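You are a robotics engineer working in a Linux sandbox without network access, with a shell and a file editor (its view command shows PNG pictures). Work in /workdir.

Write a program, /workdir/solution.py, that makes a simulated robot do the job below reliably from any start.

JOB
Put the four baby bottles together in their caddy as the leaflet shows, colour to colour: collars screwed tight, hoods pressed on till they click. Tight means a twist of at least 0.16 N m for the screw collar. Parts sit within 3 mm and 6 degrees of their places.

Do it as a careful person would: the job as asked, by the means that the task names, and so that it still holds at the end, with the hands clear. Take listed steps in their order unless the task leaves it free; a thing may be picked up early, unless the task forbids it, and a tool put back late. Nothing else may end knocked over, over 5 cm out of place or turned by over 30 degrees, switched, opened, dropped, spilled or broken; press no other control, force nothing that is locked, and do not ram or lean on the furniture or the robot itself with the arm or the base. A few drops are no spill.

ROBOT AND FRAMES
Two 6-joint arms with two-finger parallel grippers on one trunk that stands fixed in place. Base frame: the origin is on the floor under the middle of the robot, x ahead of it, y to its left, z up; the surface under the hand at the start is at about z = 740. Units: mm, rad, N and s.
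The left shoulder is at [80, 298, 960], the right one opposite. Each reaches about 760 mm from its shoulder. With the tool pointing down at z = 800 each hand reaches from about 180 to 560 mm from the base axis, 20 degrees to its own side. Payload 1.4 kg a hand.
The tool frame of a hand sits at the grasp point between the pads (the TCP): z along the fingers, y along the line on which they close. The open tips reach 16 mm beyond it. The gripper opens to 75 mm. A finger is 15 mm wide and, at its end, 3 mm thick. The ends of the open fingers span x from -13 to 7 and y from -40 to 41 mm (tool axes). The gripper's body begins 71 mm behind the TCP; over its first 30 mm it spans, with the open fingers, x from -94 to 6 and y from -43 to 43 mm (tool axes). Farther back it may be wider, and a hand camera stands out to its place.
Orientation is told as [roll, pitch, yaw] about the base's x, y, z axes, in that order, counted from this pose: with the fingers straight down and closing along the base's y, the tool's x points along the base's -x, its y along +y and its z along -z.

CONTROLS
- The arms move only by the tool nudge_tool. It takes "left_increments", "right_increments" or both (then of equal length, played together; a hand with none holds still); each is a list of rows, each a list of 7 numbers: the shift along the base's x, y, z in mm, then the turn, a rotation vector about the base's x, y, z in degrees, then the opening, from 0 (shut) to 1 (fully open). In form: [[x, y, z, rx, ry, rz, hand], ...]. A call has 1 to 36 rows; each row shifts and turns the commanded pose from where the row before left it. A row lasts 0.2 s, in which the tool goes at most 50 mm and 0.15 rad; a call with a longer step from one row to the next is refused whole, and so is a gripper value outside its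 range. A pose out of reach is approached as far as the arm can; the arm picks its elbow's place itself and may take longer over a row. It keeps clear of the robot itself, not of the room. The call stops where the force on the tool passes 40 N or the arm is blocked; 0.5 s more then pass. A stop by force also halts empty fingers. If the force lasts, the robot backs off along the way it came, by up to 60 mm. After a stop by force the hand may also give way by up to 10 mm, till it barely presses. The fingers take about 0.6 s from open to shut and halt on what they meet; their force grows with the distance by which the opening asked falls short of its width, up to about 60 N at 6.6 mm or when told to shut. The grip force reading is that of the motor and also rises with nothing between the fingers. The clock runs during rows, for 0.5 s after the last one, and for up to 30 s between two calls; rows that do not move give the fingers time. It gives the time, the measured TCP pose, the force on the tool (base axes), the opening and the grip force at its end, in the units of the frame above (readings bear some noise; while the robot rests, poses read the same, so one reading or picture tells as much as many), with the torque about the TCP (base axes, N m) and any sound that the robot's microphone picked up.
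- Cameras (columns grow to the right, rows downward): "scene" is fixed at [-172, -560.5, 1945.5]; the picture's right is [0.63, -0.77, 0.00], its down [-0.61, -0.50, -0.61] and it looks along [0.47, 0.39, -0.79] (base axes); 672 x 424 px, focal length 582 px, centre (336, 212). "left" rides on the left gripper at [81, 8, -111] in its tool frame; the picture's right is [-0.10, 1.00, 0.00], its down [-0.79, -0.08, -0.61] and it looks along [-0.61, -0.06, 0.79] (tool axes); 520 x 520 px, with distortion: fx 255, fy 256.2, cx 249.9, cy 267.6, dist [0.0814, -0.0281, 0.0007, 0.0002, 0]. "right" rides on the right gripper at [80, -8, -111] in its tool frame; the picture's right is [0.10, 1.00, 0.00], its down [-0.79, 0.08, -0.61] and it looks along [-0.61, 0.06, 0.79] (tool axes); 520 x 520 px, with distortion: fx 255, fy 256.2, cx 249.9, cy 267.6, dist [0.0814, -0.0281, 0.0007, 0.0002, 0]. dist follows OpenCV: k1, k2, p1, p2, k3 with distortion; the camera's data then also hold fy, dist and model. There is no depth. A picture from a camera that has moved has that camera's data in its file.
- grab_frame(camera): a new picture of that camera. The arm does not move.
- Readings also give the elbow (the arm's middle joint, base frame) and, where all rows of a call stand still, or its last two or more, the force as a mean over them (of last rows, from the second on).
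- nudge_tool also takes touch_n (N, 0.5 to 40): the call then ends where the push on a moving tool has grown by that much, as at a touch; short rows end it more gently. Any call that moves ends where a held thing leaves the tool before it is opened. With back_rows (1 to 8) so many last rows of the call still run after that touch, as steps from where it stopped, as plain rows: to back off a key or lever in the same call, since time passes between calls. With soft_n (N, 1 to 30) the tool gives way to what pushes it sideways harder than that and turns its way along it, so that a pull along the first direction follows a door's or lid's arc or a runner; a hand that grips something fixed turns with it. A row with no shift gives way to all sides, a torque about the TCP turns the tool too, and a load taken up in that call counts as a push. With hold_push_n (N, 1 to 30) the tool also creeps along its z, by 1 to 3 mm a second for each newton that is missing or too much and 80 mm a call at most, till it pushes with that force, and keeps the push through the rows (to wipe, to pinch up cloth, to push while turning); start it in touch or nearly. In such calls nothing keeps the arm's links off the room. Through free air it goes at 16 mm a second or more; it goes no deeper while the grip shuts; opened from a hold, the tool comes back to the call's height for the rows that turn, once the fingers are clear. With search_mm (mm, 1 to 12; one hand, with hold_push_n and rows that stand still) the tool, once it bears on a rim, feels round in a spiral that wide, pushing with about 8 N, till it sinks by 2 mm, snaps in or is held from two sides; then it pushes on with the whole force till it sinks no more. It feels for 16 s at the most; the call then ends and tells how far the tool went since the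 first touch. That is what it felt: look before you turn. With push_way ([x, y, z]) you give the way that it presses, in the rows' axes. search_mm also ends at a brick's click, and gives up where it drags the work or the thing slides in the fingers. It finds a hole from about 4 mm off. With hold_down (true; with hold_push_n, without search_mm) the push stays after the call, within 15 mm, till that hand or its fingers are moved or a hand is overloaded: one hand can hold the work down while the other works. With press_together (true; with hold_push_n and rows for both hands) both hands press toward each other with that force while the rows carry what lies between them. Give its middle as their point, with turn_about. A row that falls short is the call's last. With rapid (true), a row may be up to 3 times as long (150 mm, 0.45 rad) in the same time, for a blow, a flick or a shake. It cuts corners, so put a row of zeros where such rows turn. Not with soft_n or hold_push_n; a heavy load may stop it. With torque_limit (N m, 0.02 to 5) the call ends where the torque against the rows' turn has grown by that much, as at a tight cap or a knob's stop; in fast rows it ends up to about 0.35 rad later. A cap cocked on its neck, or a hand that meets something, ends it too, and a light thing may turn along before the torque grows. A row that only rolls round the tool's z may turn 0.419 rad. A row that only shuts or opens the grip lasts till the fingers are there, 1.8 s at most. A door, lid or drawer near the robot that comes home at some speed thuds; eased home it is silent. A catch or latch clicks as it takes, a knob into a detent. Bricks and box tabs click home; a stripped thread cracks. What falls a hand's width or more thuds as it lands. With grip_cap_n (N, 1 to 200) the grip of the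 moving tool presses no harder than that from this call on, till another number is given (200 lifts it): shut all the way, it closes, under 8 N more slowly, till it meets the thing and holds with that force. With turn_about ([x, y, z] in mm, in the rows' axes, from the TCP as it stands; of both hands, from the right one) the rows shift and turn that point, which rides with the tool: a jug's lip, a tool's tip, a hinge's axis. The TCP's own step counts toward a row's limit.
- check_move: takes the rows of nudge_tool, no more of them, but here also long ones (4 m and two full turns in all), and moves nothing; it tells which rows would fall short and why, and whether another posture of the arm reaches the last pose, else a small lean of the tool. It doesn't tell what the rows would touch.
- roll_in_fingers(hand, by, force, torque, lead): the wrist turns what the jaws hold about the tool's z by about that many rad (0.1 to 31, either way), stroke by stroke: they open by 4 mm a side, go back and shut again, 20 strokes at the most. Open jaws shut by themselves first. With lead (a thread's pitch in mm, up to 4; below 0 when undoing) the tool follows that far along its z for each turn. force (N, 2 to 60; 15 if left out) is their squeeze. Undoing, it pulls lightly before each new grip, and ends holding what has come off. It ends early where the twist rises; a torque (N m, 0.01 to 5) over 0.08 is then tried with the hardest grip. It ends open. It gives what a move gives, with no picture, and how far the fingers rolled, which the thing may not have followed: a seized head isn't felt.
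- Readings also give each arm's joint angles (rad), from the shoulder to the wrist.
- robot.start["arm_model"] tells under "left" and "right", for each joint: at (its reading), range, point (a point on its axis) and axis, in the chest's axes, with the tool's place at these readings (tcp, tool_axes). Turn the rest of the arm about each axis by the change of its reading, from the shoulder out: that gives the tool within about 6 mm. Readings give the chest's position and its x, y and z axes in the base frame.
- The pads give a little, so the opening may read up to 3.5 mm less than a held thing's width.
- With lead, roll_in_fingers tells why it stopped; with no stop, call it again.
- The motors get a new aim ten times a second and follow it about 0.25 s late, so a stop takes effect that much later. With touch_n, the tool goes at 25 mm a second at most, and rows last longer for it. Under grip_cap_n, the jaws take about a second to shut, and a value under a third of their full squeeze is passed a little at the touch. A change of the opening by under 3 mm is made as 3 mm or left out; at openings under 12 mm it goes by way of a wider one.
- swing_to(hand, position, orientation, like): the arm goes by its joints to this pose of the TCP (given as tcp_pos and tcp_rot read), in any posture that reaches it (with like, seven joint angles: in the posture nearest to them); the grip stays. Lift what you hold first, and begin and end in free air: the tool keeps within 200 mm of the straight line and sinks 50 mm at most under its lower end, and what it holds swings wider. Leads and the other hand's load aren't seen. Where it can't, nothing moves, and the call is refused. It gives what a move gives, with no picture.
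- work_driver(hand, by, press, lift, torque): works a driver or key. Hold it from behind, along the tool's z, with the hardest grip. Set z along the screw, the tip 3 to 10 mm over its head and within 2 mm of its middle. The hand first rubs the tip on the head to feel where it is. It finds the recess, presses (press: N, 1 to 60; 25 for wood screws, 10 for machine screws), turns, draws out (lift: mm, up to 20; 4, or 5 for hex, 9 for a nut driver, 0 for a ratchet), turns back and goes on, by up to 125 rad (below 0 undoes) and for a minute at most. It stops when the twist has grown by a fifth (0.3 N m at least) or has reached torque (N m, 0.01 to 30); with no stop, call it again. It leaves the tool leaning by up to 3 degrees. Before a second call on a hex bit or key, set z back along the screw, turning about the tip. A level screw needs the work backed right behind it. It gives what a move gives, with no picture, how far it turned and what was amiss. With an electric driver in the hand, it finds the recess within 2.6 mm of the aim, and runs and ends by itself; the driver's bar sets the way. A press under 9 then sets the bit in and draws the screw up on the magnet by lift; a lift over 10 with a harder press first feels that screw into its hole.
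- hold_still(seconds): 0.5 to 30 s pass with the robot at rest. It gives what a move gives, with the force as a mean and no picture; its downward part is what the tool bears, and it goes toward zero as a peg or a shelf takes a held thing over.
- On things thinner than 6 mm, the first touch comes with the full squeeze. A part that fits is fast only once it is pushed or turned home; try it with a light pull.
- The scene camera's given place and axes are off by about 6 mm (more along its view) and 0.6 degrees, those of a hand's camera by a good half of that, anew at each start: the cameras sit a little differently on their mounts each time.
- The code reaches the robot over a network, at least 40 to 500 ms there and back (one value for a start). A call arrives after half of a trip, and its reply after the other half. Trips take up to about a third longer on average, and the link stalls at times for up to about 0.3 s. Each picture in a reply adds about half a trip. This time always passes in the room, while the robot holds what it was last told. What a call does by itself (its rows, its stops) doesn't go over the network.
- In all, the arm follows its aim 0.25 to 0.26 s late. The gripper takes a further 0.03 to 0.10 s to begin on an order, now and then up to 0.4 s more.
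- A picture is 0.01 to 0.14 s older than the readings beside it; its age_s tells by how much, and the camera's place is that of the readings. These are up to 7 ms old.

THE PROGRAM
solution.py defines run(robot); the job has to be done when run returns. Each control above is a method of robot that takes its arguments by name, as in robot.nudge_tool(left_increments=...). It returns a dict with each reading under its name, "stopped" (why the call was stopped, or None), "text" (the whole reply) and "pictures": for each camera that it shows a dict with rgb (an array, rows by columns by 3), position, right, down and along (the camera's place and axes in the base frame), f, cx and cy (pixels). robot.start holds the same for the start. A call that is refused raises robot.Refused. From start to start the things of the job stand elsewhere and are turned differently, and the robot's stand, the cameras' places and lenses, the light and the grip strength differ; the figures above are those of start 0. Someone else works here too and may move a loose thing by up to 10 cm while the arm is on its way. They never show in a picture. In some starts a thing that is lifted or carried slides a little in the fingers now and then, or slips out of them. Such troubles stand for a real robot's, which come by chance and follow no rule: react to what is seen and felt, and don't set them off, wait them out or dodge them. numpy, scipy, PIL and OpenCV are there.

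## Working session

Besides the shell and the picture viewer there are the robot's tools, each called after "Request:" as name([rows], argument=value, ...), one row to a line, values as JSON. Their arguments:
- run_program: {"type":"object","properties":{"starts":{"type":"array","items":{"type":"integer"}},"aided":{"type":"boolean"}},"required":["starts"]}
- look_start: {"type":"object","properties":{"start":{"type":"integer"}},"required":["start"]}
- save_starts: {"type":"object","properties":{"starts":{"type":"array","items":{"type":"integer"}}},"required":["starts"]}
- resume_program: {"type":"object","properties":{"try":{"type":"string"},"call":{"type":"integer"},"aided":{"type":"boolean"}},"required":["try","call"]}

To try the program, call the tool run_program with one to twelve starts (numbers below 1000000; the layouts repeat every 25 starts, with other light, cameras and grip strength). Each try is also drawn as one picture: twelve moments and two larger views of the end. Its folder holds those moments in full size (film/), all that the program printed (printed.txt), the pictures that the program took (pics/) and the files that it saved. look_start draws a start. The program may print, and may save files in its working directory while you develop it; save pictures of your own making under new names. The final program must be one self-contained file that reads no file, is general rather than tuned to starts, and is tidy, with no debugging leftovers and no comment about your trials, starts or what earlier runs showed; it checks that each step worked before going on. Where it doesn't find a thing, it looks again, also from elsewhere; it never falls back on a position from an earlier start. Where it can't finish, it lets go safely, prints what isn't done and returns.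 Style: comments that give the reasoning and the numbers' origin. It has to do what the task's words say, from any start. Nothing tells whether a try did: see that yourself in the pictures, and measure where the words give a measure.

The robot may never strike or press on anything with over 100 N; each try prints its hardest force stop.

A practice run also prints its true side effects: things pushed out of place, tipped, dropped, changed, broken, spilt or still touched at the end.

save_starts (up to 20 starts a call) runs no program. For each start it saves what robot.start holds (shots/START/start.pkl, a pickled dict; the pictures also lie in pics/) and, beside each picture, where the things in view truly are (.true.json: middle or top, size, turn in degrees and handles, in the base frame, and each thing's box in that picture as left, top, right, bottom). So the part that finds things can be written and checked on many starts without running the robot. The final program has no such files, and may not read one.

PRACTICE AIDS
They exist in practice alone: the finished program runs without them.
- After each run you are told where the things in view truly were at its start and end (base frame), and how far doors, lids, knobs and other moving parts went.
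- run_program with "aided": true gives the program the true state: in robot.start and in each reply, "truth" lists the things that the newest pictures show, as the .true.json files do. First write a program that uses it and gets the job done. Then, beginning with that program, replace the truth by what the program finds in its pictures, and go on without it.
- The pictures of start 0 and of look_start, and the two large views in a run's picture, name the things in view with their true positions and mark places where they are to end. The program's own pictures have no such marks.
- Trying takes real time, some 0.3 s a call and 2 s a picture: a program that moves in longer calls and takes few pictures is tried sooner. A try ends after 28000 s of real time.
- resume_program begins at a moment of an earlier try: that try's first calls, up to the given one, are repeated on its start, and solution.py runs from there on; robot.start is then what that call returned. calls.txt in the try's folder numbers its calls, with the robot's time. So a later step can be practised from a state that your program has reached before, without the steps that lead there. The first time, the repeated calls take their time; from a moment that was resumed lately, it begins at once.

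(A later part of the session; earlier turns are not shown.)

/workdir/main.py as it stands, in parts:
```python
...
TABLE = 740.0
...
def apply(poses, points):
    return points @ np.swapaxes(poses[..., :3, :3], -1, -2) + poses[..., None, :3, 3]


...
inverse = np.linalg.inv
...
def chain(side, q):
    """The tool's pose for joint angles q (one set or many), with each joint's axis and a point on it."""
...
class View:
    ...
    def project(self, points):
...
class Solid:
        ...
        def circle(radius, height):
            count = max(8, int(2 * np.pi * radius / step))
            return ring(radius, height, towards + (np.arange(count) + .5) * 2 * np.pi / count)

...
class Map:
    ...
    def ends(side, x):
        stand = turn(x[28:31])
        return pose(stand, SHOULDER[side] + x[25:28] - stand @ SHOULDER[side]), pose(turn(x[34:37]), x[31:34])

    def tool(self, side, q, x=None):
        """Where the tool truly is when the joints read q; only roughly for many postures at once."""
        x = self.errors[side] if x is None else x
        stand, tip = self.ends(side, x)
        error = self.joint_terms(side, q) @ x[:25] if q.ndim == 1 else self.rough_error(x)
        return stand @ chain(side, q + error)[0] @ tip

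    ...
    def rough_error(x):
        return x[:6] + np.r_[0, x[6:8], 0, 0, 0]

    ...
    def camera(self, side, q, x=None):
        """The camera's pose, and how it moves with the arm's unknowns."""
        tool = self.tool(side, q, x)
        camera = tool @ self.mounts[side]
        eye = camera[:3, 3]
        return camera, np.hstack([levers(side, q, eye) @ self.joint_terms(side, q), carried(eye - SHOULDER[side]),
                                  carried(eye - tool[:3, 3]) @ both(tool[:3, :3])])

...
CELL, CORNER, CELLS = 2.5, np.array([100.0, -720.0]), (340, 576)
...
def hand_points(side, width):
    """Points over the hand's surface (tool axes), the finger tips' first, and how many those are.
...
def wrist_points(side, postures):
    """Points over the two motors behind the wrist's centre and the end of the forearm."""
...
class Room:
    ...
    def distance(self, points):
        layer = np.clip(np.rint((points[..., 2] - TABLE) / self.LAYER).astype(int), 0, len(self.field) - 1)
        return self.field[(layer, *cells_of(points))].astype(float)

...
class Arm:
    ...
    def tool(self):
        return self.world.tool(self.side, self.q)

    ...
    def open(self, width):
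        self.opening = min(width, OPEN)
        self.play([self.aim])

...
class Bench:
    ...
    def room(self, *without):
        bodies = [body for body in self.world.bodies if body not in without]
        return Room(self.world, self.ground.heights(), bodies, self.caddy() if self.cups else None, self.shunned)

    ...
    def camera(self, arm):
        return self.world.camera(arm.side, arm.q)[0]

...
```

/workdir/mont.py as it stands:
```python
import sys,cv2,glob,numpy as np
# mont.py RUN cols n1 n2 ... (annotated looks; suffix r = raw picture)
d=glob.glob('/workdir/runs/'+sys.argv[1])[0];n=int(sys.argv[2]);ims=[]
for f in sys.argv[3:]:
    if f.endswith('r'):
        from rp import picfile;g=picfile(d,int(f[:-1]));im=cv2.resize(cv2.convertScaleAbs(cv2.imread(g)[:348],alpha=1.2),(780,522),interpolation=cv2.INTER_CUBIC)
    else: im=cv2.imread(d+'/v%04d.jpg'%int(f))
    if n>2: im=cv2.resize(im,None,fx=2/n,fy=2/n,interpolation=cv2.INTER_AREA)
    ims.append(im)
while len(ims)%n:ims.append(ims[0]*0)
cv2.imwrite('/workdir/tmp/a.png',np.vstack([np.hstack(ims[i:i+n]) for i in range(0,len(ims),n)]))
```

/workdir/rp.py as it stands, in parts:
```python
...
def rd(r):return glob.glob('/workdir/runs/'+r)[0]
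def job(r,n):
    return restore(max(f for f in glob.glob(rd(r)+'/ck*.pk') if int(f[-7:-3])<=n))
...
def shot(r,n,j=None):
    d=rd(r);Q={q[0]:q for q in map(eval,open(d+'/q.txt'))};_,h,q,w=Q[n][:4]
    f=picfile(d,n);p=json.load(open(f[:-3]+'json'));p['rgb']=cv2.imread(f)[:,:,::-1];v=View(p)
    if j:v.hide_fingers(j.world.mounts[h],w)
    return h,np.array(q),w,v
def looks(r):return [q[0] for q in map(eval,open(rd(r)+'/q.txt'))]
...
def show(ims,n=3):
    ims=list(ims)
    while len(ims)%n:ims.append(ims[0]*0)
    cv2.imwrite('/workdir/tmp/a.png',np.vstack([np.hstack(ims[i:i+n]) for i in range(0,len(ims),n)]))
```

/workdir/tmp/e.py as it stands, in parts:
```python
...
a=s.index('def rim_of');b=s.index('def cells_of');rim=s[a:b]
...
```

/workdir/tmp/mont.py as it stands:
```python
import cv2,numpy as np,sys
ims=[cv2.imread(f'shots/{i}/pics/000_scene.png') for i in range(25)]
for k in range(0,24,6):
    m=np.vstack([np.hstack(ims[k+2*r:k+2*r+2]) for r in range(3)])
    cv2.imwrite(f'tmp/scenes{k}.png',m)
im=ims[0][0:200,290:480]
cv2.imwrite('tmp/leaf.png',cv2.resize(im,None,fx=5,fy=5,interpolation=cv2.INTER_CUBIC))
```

Request:
run_program(starts=[10,15,18,22,23,24,1,3,4,6,16,17], aided=true)

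```text
start 10: the program ran to its end; ended at 3358 s after 1534 calls; force stops 0; side effects: none; picture: runs/056_start10/film.png
truly, at the start (base frame, mm): bottle caddy middle [612.0, -35.0, 756.0], turned -80.0 degrees; baby bottle middle [459.0, 403.0, 790.0], turned 92.0 degrees; vent tube middle [434.0, -370.0, 755.0], turned -167.0 degrees; teat middle [450.0, -33.0, 760.0], turned -107.0 degrees; baby bottle middle [457.0, 209.0, 790.0], turned -93.0 degrees; vent tube middle [555.0, -501.0, 753.0], turned -21.0 degrees; teat middle [487.0, -246.0, 760.0], turned -172.0 degrees; baby bottle middle [378.0, 235.0, 790.0], turned -178.0 degrees; vent tube middle [636.0, -483.0, 753.0], turned -70.0 degrees; teat middle [728.0, -379.0, 760.0], turned -76.0 degrees; baby bottle middle [528.0, 321.0, 790.0], turned 31.0 degrees; vent tube middle [365.0, -531.0, 753.0], turned 123.0 degrees; teat middle [450.0, -543.0, 760.0], turned -160.0 degrees; screw collar middle [350.0, -334.0, 749.0], turned 94.0 degrees; bottle hood middle [613.0, 302.0, 764.0], turned 170.0 degrees; screw collar middle [455.0, -151.0, 749.0], turned -2.0 degrees
truly, at the end (base frame, mm): bottle caddy middle [524.0, -14.0, 756.0], turned -74.0 degrees; baby bottle middle [490.0, 106.0, 798.0], turned 146.0 degrees; baby bottle middle [512.0, 25.0, 798.0], turned 14.0 degrees; baby bottle middle [536.0, -52.0, 798.0], turned -101.0 degrees; vent tube middle [559.0, -131.0, 816.0], turned -151.0 degrees; baby bottle middle [558.0, -131.0, 798.0], turned 52.0 degrees; screw collar middle [490.0, 106.0, 846.0], turned 134.0 degrees; bottle hood middle [490.0, 106.0, 873.0], turned 148.0 degrees; screw collar middle [512.0, 25.0, 846.0], turned -82.0 degrees;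 bottle hood middle [512.0, 25.0, 873.0], turned 158.0 degrees; screw collar middle [536.0, -52.0, 846.0], turned 133.0 degrees; bottle hood middle [536.0, -52.0, 873.0], turned 85.0 degrees; screw collar middle [558.0, -131.0, 846.0], turned 10.0 degrees; bottle hood middle [558.0, -131.0, 874.0], turned 120.0 degrees; drying stand middle [522.0, -425.0, 780.0], turned -90.0 degrees
Trying again: the caddy is not where it was.
Trying again: the left arm stopped: stopped in row 4 (left hand): the held thing left the tool; the commanded pose is now the measured one.
Trying again: the left arm stopped: stopped in row 6 (left hand): the held thing left the tool; the commanded pose is now the measured one.
Trying again: the pink collar does not get tight.
Trying again: the pink collar does not get tight.
END calls 1534 clock 3358 real 3903 wait 2248

start 15: the simulator could not run this start; take another

start 18: the simulator could not run this start; take another

start 22: the program ran to its end; ended at 3271 s after 1309 calls; force stops 0; side effects: none; picture: runs/056_start22/film.png
truly, at the start (base frame, mm): bottle caddy middle [628.0, -81.0, 756.0], turned -94.0 degrees; baby bottle middle [568.0, 260.0, 790.0], turned 13.0 degrees; vent tube middle [468.0, -411.0, 755.0], turned -173.0 degrees; teat middle [479.0, -561.0, 760.0], turned -53.0 degrees; baby bottle middle [344.0, 69.0, 790.0], turned -6.0 degrees; vent tube middle [685.0, -422.0, 753.0], turned 28.0 degrees; teat middle [547.0, -303.0, 760.0], turned -86.0 degrees; baby bottle middle [457.0, 236.0, 790.0], turned -30.0 degrees; vent tube middle [335.0, -258.0, 753.0], turned 16.0 degrees; teat middle [699.0, -514.0, 760.0], turned 37.0 degrees; baby bottle middle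 [432.0, 136.0, 790.0], turned 95.0 degrees; vent tube middle [366.0, -490.0, 753.0], turned 154.0 degrees; teat middle [368.0, -372.0, 760.0], turned -123.0 degrees; screw collar middle [366.0, -171.0, 749.0], turned -134.0 degrees; bottle hood middle [635.0, 182.0, 764.0], turned -93.0 degrees; screw collar middle [422.0, -290.0, 749.0], turned 133.0 degrees
truly, at the end (base frame, mm): bottle caddy middle [599.0, -77.0, 756.0], turned -86.0 degrees; baby bottle middle [590.0, 44.0, 798.0], turned 66.0 degrees; baby bottle middle [598.0, -37.0, 798.0], turned 82.0 degrees; baby bottle middle [601.0, -120.0, 798.0], turned -23.0 degrees; vent tube middle [590.0, 44.0, 816.0], turned -167.0 degrees; baby bottle middle [606.0, -200.0, 798.0], turned 126.0 degrees; screw collar middle [590.0, 44.0, 846.0], turned 165.0 degrees; bottle hood middle [590.0, 44.0, 873.0], turned -128.0 degrees; screw collar middle [598.0, -37.0, 846.0], turned 108.0 degrees; bottle hood middle [598.0, -37.0, 873.0], turned 123.0 degrees; screw collar middle [601.0, -120.0, 846.0], turned 8.0 degrees; bottle hood middle [601.0, -120.0, 874.0], turned -10.0 degrees; screw collar middle [606.0, -200.0, 846.0], turned 4.0 degrees; bottle hood middle [606.0, -200.0, 873.0], turned -95.0 degrees; drying stand middle [502.0, -441.0, 780.0], turned -90.0 degrees
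Trying again: the yellow hood is not where it was.
END calls 1309 clock 3270 real 3729 wait 2556

start 23: the program ran to its end; ended at 2575 s after 1050 calls; force stops 0; side effects: none; picture: runs/056_start23/film.png
truly, at the start (base frame, mm): bottle caddy middle [495.0, -60.0, 756.0], turned -90.0 degrees; baby bottle middle [437.0, 441.0, 790.0], turned 33.0 degrees; vent tube middle [385.0, -490.0, 755.0], turned -18.0 degrees; teat middle [570.0, -314.0, 760.0], turned 133.0 degrees; baby bottle middle [332.0, 184.0, 790.0], turned 67.0 degrees; vent tube middle [479.0, -332.0, 753.0], turned 10.0 degrees; teat middle [662.0, -380.0, 760.0], turned -2.0 degrees; baby bottle middle [718.0, 350.0, 790.0], turned -166.0 degrees; vent tube middle [353.0, -316.0, 753.0], turned 58.0 degrees; teat middle [521.0, -509.0, 760.0], turned 94.0 degrees; baby bottle middle [455.0, 180.0, 790.0], turned 167.0 degrees; vent tube middle [598.0, -434.0, 753.0], turned -5.0 degrees; teat middle [607.0, -126.0, 760.0], turned 118.0 degrees; screw collar middle [279.0, -107.0, 749.0], turned -165.0 degrees; bottle hood middle [405.0, 274.0, 764.0], turned 94.0 degrees; screw collar middle [260.0, -441.0, 749.0], turned -30.0 degrees
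truly, at the end (base frame, mm): bottle caddy middle [494.0, -60.0, 756.0], turned -90.0 degrees; baby bottle middle [496.0, 63.0, 798.0], turned 118.0 degrees; baby bottle middle [496.0, -19.0, 798.0], turned 79.0 degrees; baby bottle middle [494.0, -101.0, 798.0], turned -122.0 degrees; vent tube middle [495.0, -182.0, 816.0], turned 157.0 degrees; baby bottle middle [494.0, -182.0, 798.0], turned 176.0 degrees; screw collar middle [496.0, 63.0, 846.0], turned -166.0 degrees; bottle hood middle [496.0, 63.0, 873.0], turned 139.0 degrees; screw collar middle [496.0, -19.0, 846.0], turned -4.0 degrees; bottle hood middle [496.0, -19.0, 873.0], turned 102.0 degrees; screw collar middle [494.0, -101.0, 846.0], turned 60.0 degrees; bottle hood middle [494.0, -101.0, 873.0], turned 60.0 degrees; screw collar middle [494.0, -182.0, 846.0], turned 119.0 degrees; bottle hood middle [494.0, -182.0, 873.0], turned 5.0 degrees; drying stand middle [472.0, -425.0, 780.0], turned -90.0 degrees
END calls 1050 clock 2574 real 3354 wait 1842

start 24: the program ran to its end; ended at 3262 s after 1366 calls; force stops 0; side effects: none; picture: runs/056_start24/film.png
truly, at the start (base frame, mm): bottle caddy middle [582.0, 60.0, 756.0], turned -90.0 degrees; baby bottle middle [355.0, 279.0, 790.0], turned -166.0 degrees; vent tube middle [308.0, -314.0, 750.0], turned 70.0 degrees; teat middle [608.0, -435.0, 760.0], turned -90.0 degrees; baby bottle middle [452.0, 168.0, 790.0], turned -146.0 degrees; vent tube middle [495.0, -325.0, 794.0], turned -90.0 degrees; teat middle [482.0, -76.0, 760.0], turned -173.0 degrees; baby bottle middle [454.0, 274.0, 790.0], turned 6.0 degrees; vent tube middle [705.0, -52.0, 758.0], turned -90.0 degrees; teat middle [679.0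, 122.0, 760.0], turned 94.0 degrees; baby bottle middle [631.0, 402.0, 790.0], turned -150.0 degrees; vent tube middle [674.0, -225.0, 753.0], turned 97.0 degrees; teat middle [402.0, -34.0, 760.0], turned 139.0 degrees; screw collar middle [492.0, -483.0, 749.0], turned -87.0 degrees; bottle hood middle [741.0, 433.0, 764.0], turned 95.0 degrees; screw collar middle [546.0, -163.0, 749.0], turned 75.0 degrees
truly, at the end (base frame, mm): bottle caddy middle [541.0, 67.0, 756.0], turned -111.0 degrees; baby bottle middle [586.0, 182.0, 798.0], turned -7.0 degrees; vent tube middle [528.0, 29.0, 816.0], turned -141.0 degrees; baby bottle middle [557.0, 105.0, 798.0], turned -36.0 degrees; vent tube middle [498.0, -47.0, 816.0], turned -7.0 degrees; baby bottle middle [528.0, 28.0, 798.0], turned 149.0 degrees; vent tube middle [557.0, 105.0, 816.0], turned -126.0 degrees; baby bottle middle [499.0, -47.0, 798.0], turned -136.0 degrees; vent tube middle [586.0, 182.0, 816.0], turned -98.0 degrees; screw collar middle [586.0, 182.0, 846.0], turned -7.0 degrees; bottle hood middle [586.0, 182.0, 873.0], turned 72.0 degrees; screw collar middle [557.0, 105.0, 846.0], turned 47.0 degrees; bottle hood middle [557.0, 105.0, 873.0], turned 109.0 degrees; screw collar middle [528.0, 28.0, 846.0], turned 66.0 degrees; bottle hood middle [528.0, 28.0, 874.0], turned 166.0 degrees; screw collar middle [499.0, -47.0, 846.0], turned -56.0 degrees
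Trying again: the blue vent cannot be put there as it lies in the fingers.
Trying again: there is no way to bring the tan teat.
Trying again: there is no way to bring the tan teat.
Trying again: there is no way to bring the tan teat.
Trying again: there is no way to bring the tan teat.
Trying again: there is no way to bring the tan teat.
Trying again: there is no way to bring the tan teat.
Trying again: there is no way to bring the tan teat.
Trying again: the yellow hood is not where it was.
Trying again: the yellow hood is not where it was.
END calls 1366 clock 3262 real 3846 wait 2081

start 1: the program ran to its end; ended at 3300 s after 1470 calls; force stops 3, the hardest at 40 N; side effects: none; picture: runs/056_start1/film.png
truly, at the start (base frame, mm): bottle caddy middle [546.0, 72.0, 756.0], turned -91.0 degrees; baby bottle middle [448.0, 56.0, 790.0], turned -24.0 degrees; vent tube middle [573.0, -410.0, 753.0], turned -154.0 degrees; teat middle [759.0, -341.0, 760.0], turned 165.0 degrees; baby bottle middle [389.0, 439.0, 790.0], turned 174.0 degrees; vent tube middle [423.0, -374.0, 753.0], turned -104.0 degrees; teat middle [445.0, -34.0, 760.0], turned -82.0 degrees; baby bottle middle [686.0, 243.0, 790.0], turned -163.0 degrees; vent tube middle [497.0, -397.0, 753.0], turned -75.0 degrees; teat middle [670.0, -3.0, 760.0], turned 117.0 degrees; baby bottle middle [512.0, 466.0, 790.0], turned 55.0 degrees; vent tube middle [369.0, -297.0, 753.0], turned -87.0 degrees; teat middle [556.0, -146.0, 760.0], turned 21.0 degrees; screw collar middle [359.0, -146.0, 749.0], turned 83.0 degrees; bottle hood middle [403.0, 306.0, 764.0], turned 78.0 degrees; screw collar middle [484.0, -197.0, 749.0], turned 3.0 degrees
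truly, at the end (base frame, mm): bottle caddy middle [519.0, 83.0, 756.0], turned -101.0 degrees; baby bottle middle [543.0, 203.0, 798.0], turned 140.0 degrees; vent tube middle [529.0, 123.0, 816.0], turned -160.0 degrees; baby bottle middle [528.0, 123.0, 798.0], turned -84.0 degrees; vent tube middle [496.0, -38.0, 816.0], turned -116.0 degrees; teat middle [496.0, -37.0, 870.0], turned -34.0 degrees; baby bottle middle [512.0, 41.0, 798.0], turned -131.0 degrees; vent tube middle [512.0, 41.0, 816.0], turned 102.0 degrees; baby bottle middle [496.0, -37.0, 798.0], turned 38.0 degrees; vent tube middle [543.0, 203.0, 816.0], turned -137.0 degrees; screw collar middle [543.0, 203.0, 846.0], turned 102.0 degrees; bottle hood middle [543.0, 203.0, 873.0], turned 65.0 degrees; screw collar middle [528.0, 123.0, 846.0], turned -8.0 degrees; bottle hood middle [528.0, 123.0, 873.0], turned 17.0 degrees; screw collar middle [512.0, 41.0, 846.0], turned -57.0 degrees; bottle hood middle [512.0, 41.0, 873.0], turned -17.0 degrees
Trying again: the right arm stopped: something is in the way.
Trying again: the pink collar does not get tight.
Trying again: the purple collar is not where it was.
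Trying again: the right arm stopped: something is in the way.
Trying again: the right arm stopped: stopped in row 12 (right hand): the force on the tool passed its limit at 40 N (the readings are from after the stop); the commanded pose is now the measured one.
Trying again: the right arm stopped: stopped in row 22 (right hand): the force on the tool passed its limit at 40 N (the readings are from after the stop); the commanded pose is now the measured one.
Trying again: a place is out of reach.
Trying again: the fingers closed to 0 mm on the purple collar.
Trying again: the purple collar is not where it was.
Trying again: the right arm stopped: something is in the way.
END calls 1470 clock 3300 real 3952 wait 2207

start 3: the program ran to its end; ended at 2354 s after 1015 calls; force stops 0; side effects: none; picture: runs/056_start3/film.png
truly, at the start (base frame, mm): bottle caddy middle [544.0, -9.0, 756.0], turned -86.0 degrees; baby bottle middle [568.0, 275.0, 790.0], turned -111.0 degrees; vent tube middle [620.0, -391.0, 753.0], turned -12.0 degrees; teat middle [325.0, 63.0, 760.0], turned -92.0 degrees; baby bottle middle [394.0, 461.0, 790.0], turned 76.0 degrees; vent tube middle [450.0, -454.0, 753.0], turned 26.0 degrees; teat middle [431.0, -231.0, 760.0], turned -131.0 degrees; baby bottle middle [514.0, 396.0, 790.0], turned -178.0 degrees; vent tube middle [530.0, -312.0, 753.0], turned 89.0 degrees; teat middle [546.0, -234.0, 760.0], turned 47.0 degrees; baby bottle middle [424.0, 24.0, 790.0], turned 8.0 degrees; vent tube middle [637.0, -298.0, 753.0], turned 145.0 degrees; teat middle [537.0, -481.0, 760.0], turned -34.0 degrees; screw collar middle [299.0, -372.0, 749.0], turned -171.0 degrees; bottle hood middle [328.0, 358.0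, 764.0], turned 51.0 degrees; screw collar middle [333.0, -189.0, 749.0], turned 95.0 degrees
truly, at the end (base frame, mm): bottle caddy middle [512.0, -6.0, 756.0], turned -87.0 degrees; baby bottle middle [505.0, 117.0, 798.0], turned -10.0 degrees; vent tube middle [517.0, -129.0, 816.0], turned 178.0 degrees; baby bottle middle [511.0, 34.0, 798.0], turned 148.0 degrees; vent tube middle [511.0, 33.0, 816.0], turned -130.0 degrees; teat middle [516.0, -46.0, 870.0], turned -69.0 degrees; baby bottle middle [516.0, -47.0, 798.0], turned 155.0 degrees; vent tube middle [504.0, 118.0, 816.0], turned -73.0 degrees; teat middle [517.0, -129.0, 870.0], turned 149.0 degrees; baby bottle middle [518.0, -129.0, 798.0], turned 81.0 degrees; vent tube middle [516.0, -46.0, 816.0], turned -170.0 degrees; screw collar middle [505.0, 117.0, 846.0], turned 165.0 degrees; bottle hood middle [505.0, 117.0, 873.0], turned 13.0 degrees; screw collar middle [511.0, 34.0, 846.0], turned 89.0 degrees; bottle hood middle [511.0, 34.0, 873.0], turned 112.0 degrees; screw collar middle [516.0, -47.0, 846.0], turned 106.0 degrees
END calls 1015 clock 2354 real 3251 wait 1626

start 4: the program ran to its end; ended at 3210 s after 1211 calls; force stops 0; side effects: none; picture: runs/056_start4/film.png
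truly, at the start (base frame, mm): bottle caddy middle [532.0, 60.0, 756.0], turned -90.0 degrees; baby bottle middle [487.0, 427.0, 790.0], turned 86.0 degrees; vent tube middle [480.0, -162.0, 753.0], turned 100.0 degrees; teat middle [328.0, -24.0, 760.0], turned 144.0 degrees; baby bottle middle [377.0, 152.0, 790.0], turned -121.0 degrees; vent tube middle [633.0, -272.0, 753.0], turned 136.0 degrees; teat middle [341.0, -410.0, 760.0], turned 83.0 degrees; baby bottle middle [499.0, 324.0, 790.0], turned -130.0 degrees; vent tube middle [584.0, -428.0, 753.0], turned -146.0 degrees; teat middle [614.0, 157.0, 760.0], turned -74.0 degrees; baby bottle middle [592.0, 482.0, 790.0], turned -73.0 degrees; vent tube middle [658.0, -329.0, 753.0], turned -103.0 degrees; teat middle [403.0, -32.0, 760.0], turned 156.0 degrees; screw collar middle [304.0, -215.0, 749.0], turned 19.0 degrees; bottle hood middle [387.0, 265.0, 764.0], turned 141.0 degrees; screw collar middle [507.0, -241.0, 749.0], turned -165.0 degrees
truly, at the end (base frame, mm): bottle caddy middle [504.0, 86.0, 756.0], turned -95.0 degrees; baby bottle middle [515.0, 208.0, 798.0], turned 140.0 degrees; baby bottle middle [508.0, 126.0, 798.0], turned -68.0 degrees; baby bottle middle [501.0, 45.0, 798.0], turned -135.0 degrees; vent tube middle [494.0, -37.0, 816.0], turned 113.0 degrees; baby bottle middle [495.0, -37.0, 798.0], turned -107.0 degrees; screw collar middle [515.0, 208.0, 846.0], turned -58.0 degrees; bottle hood middle [515.0, 208.0, 873.0], turned 133.0 degrees; screw collar middle [508.0, 126.0, 846.0], turned 146.0 degrees; bottle hood middle [508.0, 126.0, 873.0], turned -3.0 degrees; screw collar middle [501.0, 45.0, 846.0], turned -128.0 degrees; bottle hood middle [501.0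, 45.0, 873.0], turned -13.0 degrees; screw collar middle [495.0, -37.0, 846.0], turned 73.0 degrees; bottle hood middle [495.0, -37.0, 873.0], turned 1.0 degrees; drying stand middle [472.0, -325.0, 780.0], turned -90.0 degrees
END calls 1211 clock 3209 real 3714 wait 2045

start 6: the simulator could not run this start; take another

start 16: the program ran to its end; ended at 3170 s after 1328 calls; force stops 0; side effects: none; picture: runs/056_start16/film.png
truly, at the start (base frame, mm): bottle caddy middle [532.0, -40.0, 756.0], turned -90.0 degrees; baby bottle middle [633.0, 161.0, 790.0], turned -117.0 degrees; vent tube middle [520.0, -525.0, 753.0], turned 122.0 degrees; teat middle [650.0, -373.0, 760.0], turned -55.0 degrees; baby bottle middle [372.0, 268.0, 790.0], turned 58.0 degrees; vent tube middle [430.0, -513.0, 753.0], turned 8.0 degrees; teat middle [490.0, -339.0, 760.0], turned 4.0 degrees; baby bottle middle [408.0, 158.0, 790.0], turned -29.0 degrees; vent tube middle [422.0, -338.0, 753.0], turned -130.0 degrees; teat middle [573.0, -311.0, 760.0], turned 163.0 degrees; baby bottle middle [543.0, 211.0, 790.0], turned -170.0 degrees; vent tube middle [615.0, -467.0, 753.0], turned 50.0 degrees; teat middle [766.0, -288.0, 760.0], turned -25.0 degrees; screw collar middle [288.0, -367.0, 749.0], turned 74.0 degrees; bottle hood middle [285.0, 99.0, 764.0], turned 79.0 degrees; screw collar middle [414.0, -152.0, 749.0], turned -151.0 degrees
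truly, at the end (base frame, mm): bottle caddy middle [501.0, -65.0, 756.0], turned -69.0 degrees; baby bottle middle [489.0, -26.0, 798.0], turned 79.0 degrees; vent tube middle [488.0, -27.0, 816.0], turned 153.0 degrees; baby bottle middle [517.0, -103.0, 798.0], turned -10.0 degrees; baby bottle middle [546.0, -180.0, 798.0], turned -157.0 degrees; bottle hood middle [459.0, 51.0, 873.0], turned 86.0 degrees; screw collar middle [489.0, -26.0, 846.0], turned 92.0 degrees; bottle hood middle [489.0, -26.0, 873.0], turned 39.0 degrees; screw collar middle [517.0, -103.0, 846.0], turned -147.0 degrees; bottle hood middle [517.0, -103.0, 873.0], turned 29.0 degrees; screw collar middle [546.0, -180.0, 846.0], turned 132.0 degrees; bottle hood middle [546.0, -180.0, 873.0], turned -114.0 degrees; drying stand middle [435.0, -424.0, 780.0], turned -90.0 degrees
Trying again: the blue vent does not go down on its seat.
Trying again: the blue vent does not go down on its seat.
END calls 1328 clock 3170 real 3761 wait 2081

start 17: the program ran to its end; ended at 2530 s after 1159 calls; force stops 0; side effects: none; picture: runs/056_start17/film.png
truly, at the start (base frame, mm): bottle caddy middle [501.0, 47.0, 756.0], turned -96.0 degrees; baby bottle middle [643.0, 516.0, 790.0], turned 146.0 degrees; vent tube middle [518.0, -271.0, 753.0], turned -123.0 degrees; teat middle [655.0, -177.0, 760.0], turned 166.0 degrees; baby bottle middle [378.0, 219.0, 790.0], turned 178.0 degrees; vent tube middle [415.0, -219.0, 753.0], turned -31.0 degrees; teat middle [392.0, 132.0, 760.0], turned -7.0 degrees; baby bottle middle [445.0, 418.0, 790.0], turned 140.0 degrees; vent tube middle [613.0, -316.0, 753.0], turned 50.0 degrees; teat middle [424.0, -410.0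, 760.0], turned 90.0 degrees; baby bottle middle [444.0, 548.0, 790.0], turned -82.0 degrees; vent tube middle [315.0, -164.0, 753.0], turned -62.0 degrees; teat middle [601.0, -16.0, 760.0], turned 89.0 degrees; screw collar middle [301.0, -307.0, 749.0], turned 101.0 degrees; bottle hood middle [262.0, 239.0, 764.0], turned -137.0 degrees; screw collar middle [740.0, -180.0, 749.0], turned -20.0 degrees
truly, at the end (base frame, mm): bottle caddy middle [486.0, 34.0, 756.0], turned -96.0 degrees; baby bottle middle [499.0, 157.0, 798.0], turned -106.0 degrees; baby bottle middle [489.0, 75.0, 798.0], turned -138.0 degrees; baby bottle middle [482.0, -7.0, 798.0], turned 118.0 degrees; vent tube middle [498.0, 157.0, 816.0], turned 134.0 degrees; baby bottle middle [473.0, -89.0, 798.0], turned -119.0 degrees; vent tube middle [489.0, 75.0, 816.0], turned -178.0 degrees; screw collar middle [499.0, 157.0, 846.0], turned 126.0 degrees; bottle hood middle [499.0, 157.0, 873.0], turned -100.0 degrees; screw collar middle [489.0, 75.0, 846.0], turned -132.0 degrees; bottle hood middle [489.0, 75.0, 873.0], turned -126.0 degrees; screw collar middle [482.0, -7.0, 846.0], turned -168.0 degrees; bottle hood middle [482.0, -7.0, 873.0], turned -127.0 degrees; screw collar middle [473.0, -89.0, 846.0], turned 163.0 degrees; bottle hood middle [473.0, -89.0, 873.0], turned 5.0 degrees; drying stand middle [491.0, -362.0, 780.0], turned -104.0 degrees
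Trying again: a place is out of reach.
Trying again: the yellow collar is not where it was.
END calls 1159 clock 2530 real 3426 wait 1705
```

```bash
cd /workdir; ls -d runs/056*; for s in 15 18 6; do ls runs/056_start$s 2>/dev/null | wc -l; tail -3 runs/056_start$s/log.txt 2>/dev/null | cut -c1-200; done; free -m; df -h /workdir | tail -1; du -sh runs
```

```text
runs/056_start1
runs/056_start10
runs/056_start15
runs/056_start16
runs/056_start17
runs/056_start18
runs/056_start22
runs/056_start23
runs/056_start24
runs/056_start3
runs/056_start4
runs/056_start6
88
 243    456   look r n5 | +blue vent [ 497.4 -373.1  759.5] t79 s24 true-est [3.9 7.3 0.2] tilt 78
 245    459   look r n5 | +blue vent [ 497.3 -373.1  759.6] t79 s25 true-est [4.  7.3 0.1] tilt 78
 247    463   look r n3 | +blue vent [ 497.2 -373.1  759.6] t79 s26 true-est [4.  7.3 0.1] tilt 78
108
 283    629   look r n4
 283    629 == fit vent real 1426 wait 313
 283    629  search
93
 268    607  seated True [ 0.   0.8 99.3] blue vent [428.1 -87.  847.6] t1 s2
 268    607 == fit vent real 1408 wait 323
 268    607  search
               total        used        free      shared  buff/cache   available
Mem:            3984         381        3577          13         285        3602
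Swap:              0           0           0
/dev/vda        252G  9.2G   72G  12% /
7.6G	runs
```

```bash
cd /workdir && for s in 10 1 24 16 17 22; do echo "-- $s"; W=125 ./lg 056_start$s 0 9999 'TROUBLE|!!|move_rack|slide_caddy| caddy \[|drag|aside|SLID|STAND' | grep -v 'snap\|torque\|== caddy' | cut -c1-5,10-; done
```

```text
-- 10
 43 8t_aside purple hood [491.1 129.1 739.8] t0 s9
 63 1lide_caddy [525.1 -17.7] -76.0
 68 1ROUBLE the caddy is not where it was
 72 1addy [563.2 -19.] -79.0 home [53. 0.8]
 72 1lide_caddy [520.4 -12.1] -75.0
 92 1addy [527.9 -8.9] -73.0 home [35.7 5.4]
 92 1lide_caddy [520.4 -12.1] -75.0
 107 caddy [527. -9.1] -74.0 home [36.5 5.1]
 151 !! stopped in row 4 (left hand): the held thing left the tool; the commanded pose is now the measured one []
 151 TROUBLE the left arm stopped: stopped in row 4 (left hand): the held thing left the tool; the commanded pose is now 
 200 SLID
 371 !! stopped in row 6 (left hand): the held thing left the tool; the commanded pose is now the measured one []
 371 TROUBLE the left arm stopped: stopped in row 6 (left hand): the held thing left the tool; the commanded pose is now 
 584  SLID
 939  TROUBLE the pink collar does not get tight
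1009  TROUBLE the pink collar does not get tight
-- 1
 44 8t_aside teal bottle [435.7 54.1 740.1] t0 s10
 66 1et_aside tan teat [432.1 -35.6 740.1] t0 s14
 87 1lide_caddy [498.2 87.8] -99.0
 102 caddy [506.5 81.5] -101.0 home [30.1 9.7]
 450 TROUBLE the right arm stopped: something is in the way
 657  SLID
 951  TROUBLE the pink collar does not get tight
 993  TROUBLE the purple collar is not where it was
 994  drag purple collar [782.4 -260.2 739.9] t0 s2
1008  TROUBLE the right arm stopped: something is in the way
1011  drag purple collar [783.6 -260.4 739.9] t0 s4
1018  !! stopped in row 12 (right hand): the force on the tool passed its limit at 40 N (the readings are from after the 
1018  TROUBLE the right arm stopped: stopped in row 12 (right hand): the force on the tool passed its limit at 40 N (the 
1021  drag purple collar [789.2 -263.2 739.9] t0 s6
1022  !! stopped in row 22 (right hand): the force on the tool passed its limit at 40 N (the readings are from after the 
1022  TROUBLE the right arm stopped: stopped in row 22 (right hand): the force on the tool passed its limit at 40 N (the 
1024  !! stopped in row 1 (right hand): the force on the tool passed its limit at 40 N (the readings are from after the s
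1024  drag purple collar [789.2 -263.2 739.9] t0 s6
1039  TROUBLE a place is out of reach
1042  drag purple collar [801.2 -266.6 739.5] t0 s10
1102  TROUBLE the fingers closed to 0 mm on the purple collar
1112  TROUBLE the purple collar is not where it was
1133  TROUBLE the right arm stopped: something is in the way
-- 24
 44 9t_aside tan teat [483.8 -79.7 740.] t0 s10
 68 1lide_caddy [542.4 62.] -112.0
 85 1addy [542.8 63.3] -111.0 home [42.2 20.5]
 248 TROUBLE the blue vent cannot be put there as it lies in the fingers
 499  TROUBLE there is no way to bring the tan teat
 503  TROUBLE there is no way to bring the tan teat
 507  TROUBLE there is no way to bring the tan teat
 511  TROUBLE there is no way to bring the tan teat
 515  TROUBLE there is no way to bring the tan teat
 519  TROUBLE there is no way to bring the tan teat
 523  TROUBLE there is no way to bring the tan teat
1247  TROUBLE the yellow hood is not where it was
1256  TROUBLE the yellow hood is not where it was
-- 16
 44 9t_aside pink hood [415.1 67. 739.8] t0 s8
 65 1lide_caddy [502.8 -72.4] -68.0
 80 1addy [501.9 -67.7] -69.0 home [39.9 20.7]
 297 TROUBLE the blue vent does not go down on its seat
 397 TROUBLE the blue vent does not go down on its seat
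 487  move_rack from [473.9 -426.9] -1.0 to [435.5 -426.8] -1.0
-- 17
 46 9ide_caddy [478.7 20.2] -96.0
 61 1addy [486.8 25.2] -97.0 home [20.5 0.6]
 253 move_rack from [469.5 -339.3] -4.0 to [489.6 -371.9] -14.0
 291 TROUBLE a place is out of reach
 508  TROUBLE the yellow collar is not where it was
 631  SLID
-- 22
 44 9t_aside yellow collar [469.6 -52.9 739.9] t0 s8
 65 1lide_caddy [551.5 -92.5] -72.0
 82 1addy [555.7 -89.4] -72.0 home [68.4 21.6]
 531  move_rack from [520.1 -474.5] -0.0 to [500.6 -441.3] 0.0
1203  TROUBLE the yellow hood is not where it was
1291  slide_caddy [601.8 -84.] -87.0
1308  caddy [595.8 -79.6] -86.0 home [27.7 7.6]
```

```bash
cd /workdir && W=200 ./lg 056_start1 985 1135 '.' | grep -v 'press\|twist' | cut -c1-5,13- | cut -c1-175 | head -70
```

```text
 987 ok l n6 | +pink collar [516.2 123.1 837.6] t0 s26 T [11.8 -0.1 -0.6] tilt 0
 987  fit collar real 3134 wait 1496
 987 arch
 987 ke grip 3 lean 48.0 open 72 cost 0.8 0.5 seat [483.5 -39.4 842.8] [0. 0. 1.]
 989 proach right purple collar [732.6 -252.8 739.4] t0 s48 q [9. 129. 83. 9. 165. 0.]
 991 ok r n1 | -purple collar [732.6 -252.8 739.4] t0 s48 
 993 ok r n1 | Xpurple collar [732.6 -252.8 739.4] t0 s48 
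 993 OUBLE the purple collar is not where it was
 994  fit collar real 3144 wait 1505
 994 arch
 994 ke_room purple collar [782.4 -260.2 739.9] t0 s2
 994 ag purple collar [782.4 -260.2 739.9] t0 s2
 994 proach right purple collar [782.4 -260.2 739.9] t0 s2 q [14. 140. 96. -34. 211. 182.]
 996 ok r n1 | +purple collar [783.2 -259.7 739.9] t0 s3 
 998 ok r n1 | +purple collar [783.6 -260.4 739.9] t0 s4 
1003 ttle 5 off [1.9 -0.8 4.6]
1004 ok r n0 | -purple collar [783.6 -260.4 739.9] t0 s4 
1008 OUBLE the right arm stopped: something is in the way
1011  fit collar real 3182 wait 1531
1011 arch
1011 ke_room purple collar [783.6 -260.4 739.9] t0 s4
1011 ag purple collar [783.6 -260.4 739.9] t0 s4
1011 proach right purple collar [783.6 -260.4 739.9] t0 s4 q [17. 151. 58. 9. 178. -173.]
1015 ok r n1 | +purple collar [784.9 -261.7 740.] t0 s5 
1017 ok r n1 | +purple collar [789.2 -263.2 739.9] t0 s6 
1018  stopped in row 12 (right hand): the force on the tool passed its limit at 40 N (the readings are from after the stop); the commanded pose is now the measured one []
1018 OUBLE the right arm stopped: stopped in row 12 (right hand): the force on the tool passed its limit at 40 N (the readings are from after the stop); the commanded pose is 
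1021  fit collar real 3212 wait 1547
1021 arch
1021 ke_room purple collar [789.2 -263.2 739.9] t0 s6
1021 ag purple collar [789.2 -263.2 739.9] t0 s6
1021 proach right purple collar [789.2 -263.2 739.9] t0 s6 q [12. 146. 68. 5. 205. 189.]
1022  stopped in row 22 (right hand): the force on the tool passed its limit at 40 N (the readings are from after the stop); the commanded pose is now the measured one []
1022 OUBLE the right arm stopped: stopped in row 22 (right hand): the force on the tool passed its limit at 40 N (the readings are from after the stop); the commanded pose is 
1024  stopped in row 1 (right hand): the force on the tool passed its limit at 40 N (the readings are from after the stop); the commanded pose is now the measured one []
1024  fit collar real 3232 wait 1553
1024 arch
1024 ke_room purple collar [789.2 -263.2 739.9] t0 s6
1024 ag purple collar [789.2 -263.2 739.9] t0 s6
1024 proach right purple collar [789.2 -263.2 739.9] t0 s6 q [10. 146. 66. 4. 150. -160.]
1027 ok r n1 | +purple collar [788.6 -263.7 739.9] t0 s7 
1029 ok r n1 | +purple collar [788.4 -263.6 740.] t0 s8 
1032 ttle 3 off [0.4 0.6 2.5]
1033 ok r n1 | +purple collar [792.6 -264.6 739.9] t0 s9 
1038 ttle 5 off [2.3 -1.2 4.3]
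1039 ok r n1 | +purple collar [801.2 -266.6 739.5] t0 s10 
1039 OUBLE a place is out of reach
1042  fit collar real 3269 wait 1578
1042 arch
1042 ke_room purple collar [801.2 -266.6 739.5] t0 s10
1042 ag purple collar [801.2 -266.6 739.5] t0 s10
1042 proach right purple collar [801.2 -266.6 739.5] t0 s10 q [13. 152. 66. -9. 209. 184.]
1046 ok r n0 | -purple collar [801.2 -266.6 739.5] t0 s10 
1048 ok r n1 | +purple collar [788.8 -266.1 739.7] t0 s11 
1053 ttle 5 off [0.6 1.1 2.2]
1054 ok r n0 | -purple collar [788.8 -266.1 739.7] t0 s11 
1059 ttle 5 off [1.7 -1.6 4.8]
1060 ok r n0 | -purple collar [788.8 -266.1 739.7] t0 s11 
1065 ttle 5 off [2. -1. 3.6]
1066 ok r n0 | -purple collar [788.8 -266.1 739.7] t0 s11 
1071 ttle 5 off [1.9 1.3 4.6]
1072 ok r n0 | -purple collar [788.8 -266.1 739.7] t0 s11 
1075 ok r n1 | +purple collar [688.5 -226.9 740.1] t0 s12 
1077  fit collar real 3326 wait 1630
1077 arch
1077 ke grip 3 lean 36.0 open 72 cost 0.3 0.3 seat [483.5 -39.4 842.8] [0. 0. 1.]
1077 proach right purple collar [688.5 -226.9 740.1] t0 s12 q [13. 126. 78. 38. 157. -6.]
1080 ok r n1 | +purple collar [689.6 -229.7 740.3] t0 s13 
1082 ok r n1 | +purple collar [690.5 -229.9 740.4] t0 s14 
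1086 ttle 4 off [-1.5 -0.6 -0.7]
```

```bash
cd /workdir && for s in 15 18 6; do tail -2 runs/056_start$s/calls.txt 2>/dev/null| cut -c1-150; done; cat > tmp/k8.py <<'EOF'
from rp import *
r='056_start1';A={a[0]:a for a in map(eval,open(rd(r)+'/a.txt'))}
for n in (997,999,1001,1003,1005,1007,1016,1018,1022,1032,1034,1038,1053,1059,1065,1071,1073,1130,1131,1132):
    if n not in A:continue
    j=job(r,n);_,h,_,aim,q=A[n][:5];q=np.array(q);T=j.world.tool(h,q);P,f=hand_points(h,0.);W=apply(T,P)
    e=j.world.errors[h];W2=apply(j.world.ends(h,e)[0],wrist_points(h,q+j.world.rough_error(e)))
    i=f+W[f:,2].argmin();_,ax,pts=chain(h,q+j.world.rough_error(e));pts=apply(j.world.ends(h,e)[0],pts)
    print(n,'tcp',T[:3,3].round(),'up in tool',T[2,:3].round(2),'tip',(W[:f,2].min()-TABLE).round(),'low',P[i].round(),(W[i,2]-TABLE).round(),'wrist',W2[:,2].argmin(),(W2[:,2].min()-TABLE).round(),'wc',(pts[4,2]-TABLE).round(),'err',((np.array(aim)-q)*1000).round())
EOF
./py tmp/k8.py
```

```text
997 tcp [ 751. -245.  776.] up in tool [-0.    0.89 -0.46] tip 26.0 low [  6. -43. -71.] 31.0 wrist 18 112.0 wc 114.0 err [  5.   2.   6. -13.   6.   1.]
999 tcp [ 772. -254.  763.] up in tool [ 0.01  0.9  -0.44] tip 13.0 low [-94. -43. -71.] 15.0 wrist 18 92.0 wc 97.0 err [ 3.  9. -5. 13.  7.  2.]
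1001 tcp [ 773. -256.  762.] up in tool [ 0.01  0.9  -0.44] tip 13.0 low [-94. -43. -71.] 15.0 wrist 18 92.0 wc 97.0 err [ 3. 12. -1. 19.  6. -2.]
1003 tcp [ 773. -256.  762.] up in tool [-0.    0.9  -0.45] tip 12.0 low [  6. -43. -71.] 15.0 wrist 18 93.0 wc 97.0 err [ 4. 15.  7. 14.  1. -1.]
1005 tcp [ 773. -254.  763.] up in tool [ 0.01  0.9  -0.44] tip 13.0 low [-94. -43. -71.] 15.0 wrist 18 92.0 wc 96.0 err [ 1. 22.  2. 29.  1. -1.]
1007 tcp [ 774. -255.  760.] up in tool [ 0.01  0.9  -0.44] tip 11.0 low [-94. -43. -71.] 12.0 wrist 18 90.0 wc 94.0 err [ 4. 20. 12. 36.  2. -2.]
1016 tcp [ 755. -259.  785.] up in tool [ 0.21 -0.74 -0.64] tip 31.0 low [-94.  43. -71.] 38.0 wrist 18 147.0 wc 142.0 err [ -1.   4. -17.   9.  -0.   2.]
1018 tcp [ 786. -259.  787.] up in tool [ 0.23 -0.79 -0.56] tip 34.0 low [-94.  43. -71.] 31.0 wrist 18 131.0 wc 131.0 err [0. 0. 0. 0. 0. 0.]
1022 tcp [ 716. -244.  854.] up in tool [-0.75  0.03 -0.66] tip 98.0 low [ 96.   9. -99.] 106.0 wrist 0 260.0 wc 256.0 err [0. 0. 0. 0. 0. 0.]
1032 tcp [ 776. -264.  764.] up in tool [-0.07 -0.78 -0.62] tip 11.0 low [  8.  15. -35.] 34.0 wrist 18 134.0 wc 131.0 err [-1.  8. -7. 10. -6. -1.]
1034 tcp [ 784. -264.  764.] up in tool [-0.07 -0.79 -0.61] tip 11.0 low [  6.  43. -71.] 33.0 wrist 18 130.0 wc 128.0 err [-4.  6.  1. 26. -6. -2.]
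1038 tcp [ 782. -267.  762.] up in tool [-0.07 -0.78 -0.62] tip 9.0 low [  8.  15. -35.] 31.0 wrist 18 130.0 wc 128.0 err [ 0. 12.  5. 25. -7.  6.]
1053 tcp [ 778. -259.  764.] up in tool [ 0.    0.87 -0.49] tip 13.0 low [-94. -43. -71.] 21.0 wrist 18 103.0 wc 104.0 err [-4.  8. -1. 26. -5. -5.]
1059 tcp [ 779. -261.  763.] up in tool [ 0.    0.87 -0.49] tip 13.0 low [-94. -43. -71.] 20.0 wrist 18 102.0 wc 103.0 err [-2. 21.  9. 33. -6. -6.]
1065 tcp [ 780. -261.  762.] up in tool [ 0.    0.87 -0.49] tip 12.0 low [-94. -43. -71.] 19.0 wrist 18 101.0 wc 102.0 err [ 1. 20. 23. 30. -9. -8.]
1071 tcp [ 780. -258.  763.] up in tool [ 0.01  0.87 -0.49] tip 13.0 low [-94. -43. -71.] 20.0 wrist 18 102.0 wc 103.0 err [ -5.  23.  21.  31. -20. -12.]
1073 tcp [ 687. -215.  764.] up in tool [ 0.02  0.88 -0.48] tip 13.0 low [-94. -43. -71.] 18.0 wrist 18 102.0 wc 101.0 err [  6.   8.  36.  33. -25. -19.]
1130 tcp [485. -37. 884.] up in tool [-0.77  0.   -0.63] tip 128.0 low [ 96.   9. -99.] 132.0 wrist 21 288.0 wc 284.0 err [ 3. 18.  9. 31.  4.  2.]
1131 tcp [483. -37. 880.] up in tool [-0.77  0.   -0.64] tip 124.0 low [ 96.   9. -99.] 130.0 wrist 21 286.0 wc 282.0 err [ 3. 21. 16. 38.  4.  1.]
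1132 tcp [482. -38. 878.] up in tool [-0.76  0.   -0.65] tip 122.0 low [ 96.   9. -99.] 128.0 wrist 21 284.0 wc 280.0 err [ 1. 24. 17. 44.  1.  1.]
```

```bash
cd /workdir && ./py mont.py 056_start1 3 998 1004 1015 1017 1029 1072; grep -n "^10\(18\|22\|24\) " runs/056_start1/calls.txt | cut -c1-200
```

```text
1018:1018 2293.7 s nudge_tool
1022:1022 2317.7 s nudge_tool
1024:1024 2319.8 s nudge_tool
```

View /workdir/tmp/a.png

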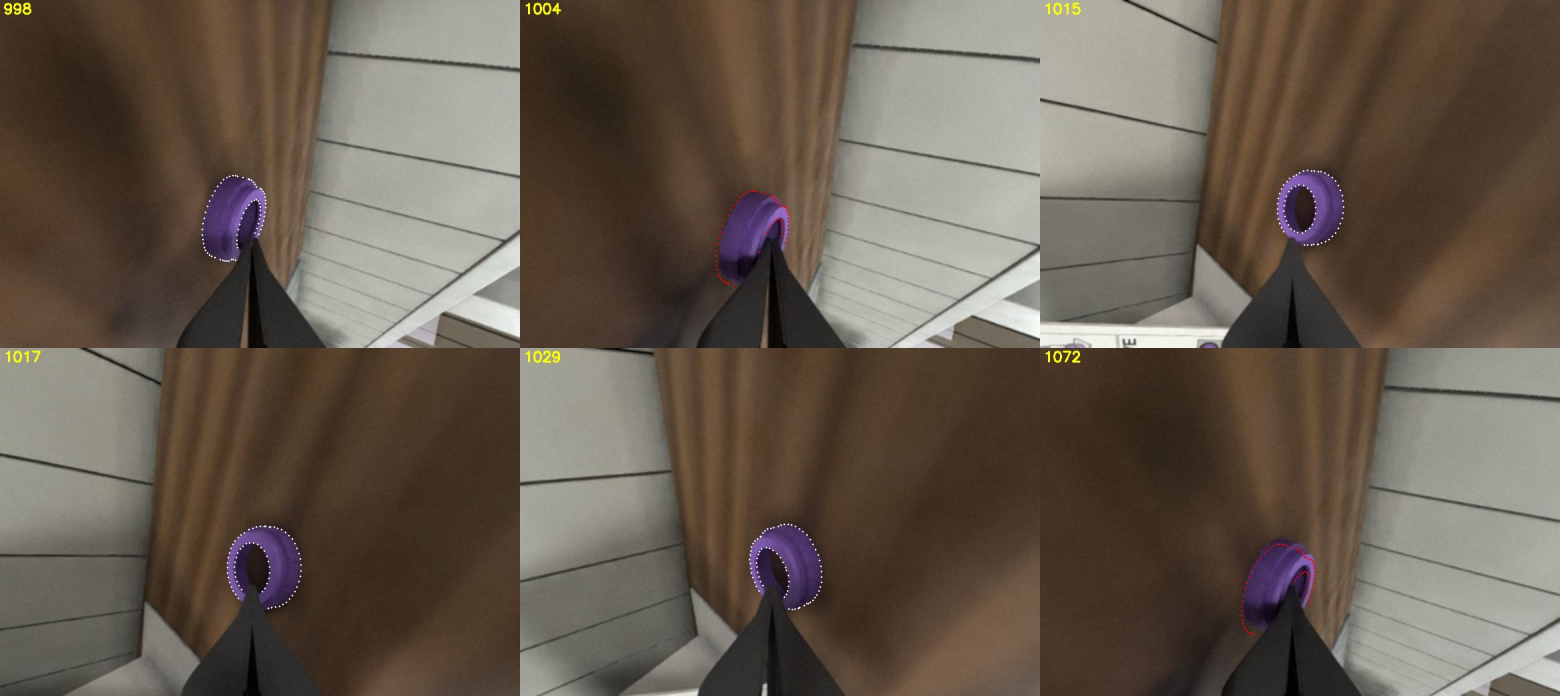

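```bash
cd /workdir && cat > tmp/k9.py <<'EOF'
from rp import *
r='056_start1';A={a[0]:a for a in map(eval,open(rd(r)+'/a.txt'))};ims=[]
for n in (1016,1018,1022):
    j=job(r,n);_,h,_,aim,q=A[n][:5];q=np.array(q);T=j.world.tool(h,q);P,f=hand_points(h,0.);W=apply(T,P);room=j.room()
    d=room.distance(W);print(n,[(P[i].round().tolist(),W[i].round().tolist(),d[i]) for i in np.argsort(d)[:2]])
    im=cv2.applyColorMap(room.heights,cv2.COLORMAP_VIRIDIS);im[~j.ground.table]//=2;im[j.ground.pale[0]&~j.ground.wood[0]&(room.heights==0)]=(200,200,200)
    im=cv2.resize(im,None,fx=3,fy=3,interpolation=cv2.INTER_NEAREST)
    for p in W:
        a,b=(p[:2]-CORNER)/CELL*3;cv2.circle(im,(int(b),int(a)),1,(0,0,255),-1)
    ims.append(im[::-1,::-1][:520,850:1370])
j=job(r,40);ims2=[]
for n in looks(r):
    if len(ims2)>2:break
    h,q,w,v=shot(r,n);px=v.project(apply(inverse(j.world.camera(h,q)[0]),np.array([[720.,-170,760]])))[0]
    if 120<px[0]<400 and 60<px[1]<250 and (not ims2 or n>last+30):
        im=np.clip(v.image,0,255).astype(np.uint8)[:,:,::-1].copy();cv2.putText(im,str(n),(5,20),0,.7,(0,255,255),2);ims2.append(np.vstack([im,np.zeros((172,520,3),np.uint8)]));last=n
show(ims+ims2,3)
EOF
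./py tmp/k9.py
```

```text
1016 [([-8.0, 3.0, 16.0], [765.0, -254.0, 771.0], np.float64(14.0)), ([-8.0, -0.0, 16.0], [767.0, -253.0, 773.0], np.float64(17.0))]
1018 [([-8.0, 3.0, 16.0], [797.0, -253.0, 774.0], np.float64(17.0)), ([-8.0, -0.0, 16.0], [799.0, -253.0, 776.0], np.float64(20.0))]
1022 [([-8.0, -3.0, 16.0], [730.0, -255.0, 849.0], np.float64(30.0)), ([0.0, -3.0, 16.0], [725.0, -252.0, 843.0], np.float64(30.0))]
```

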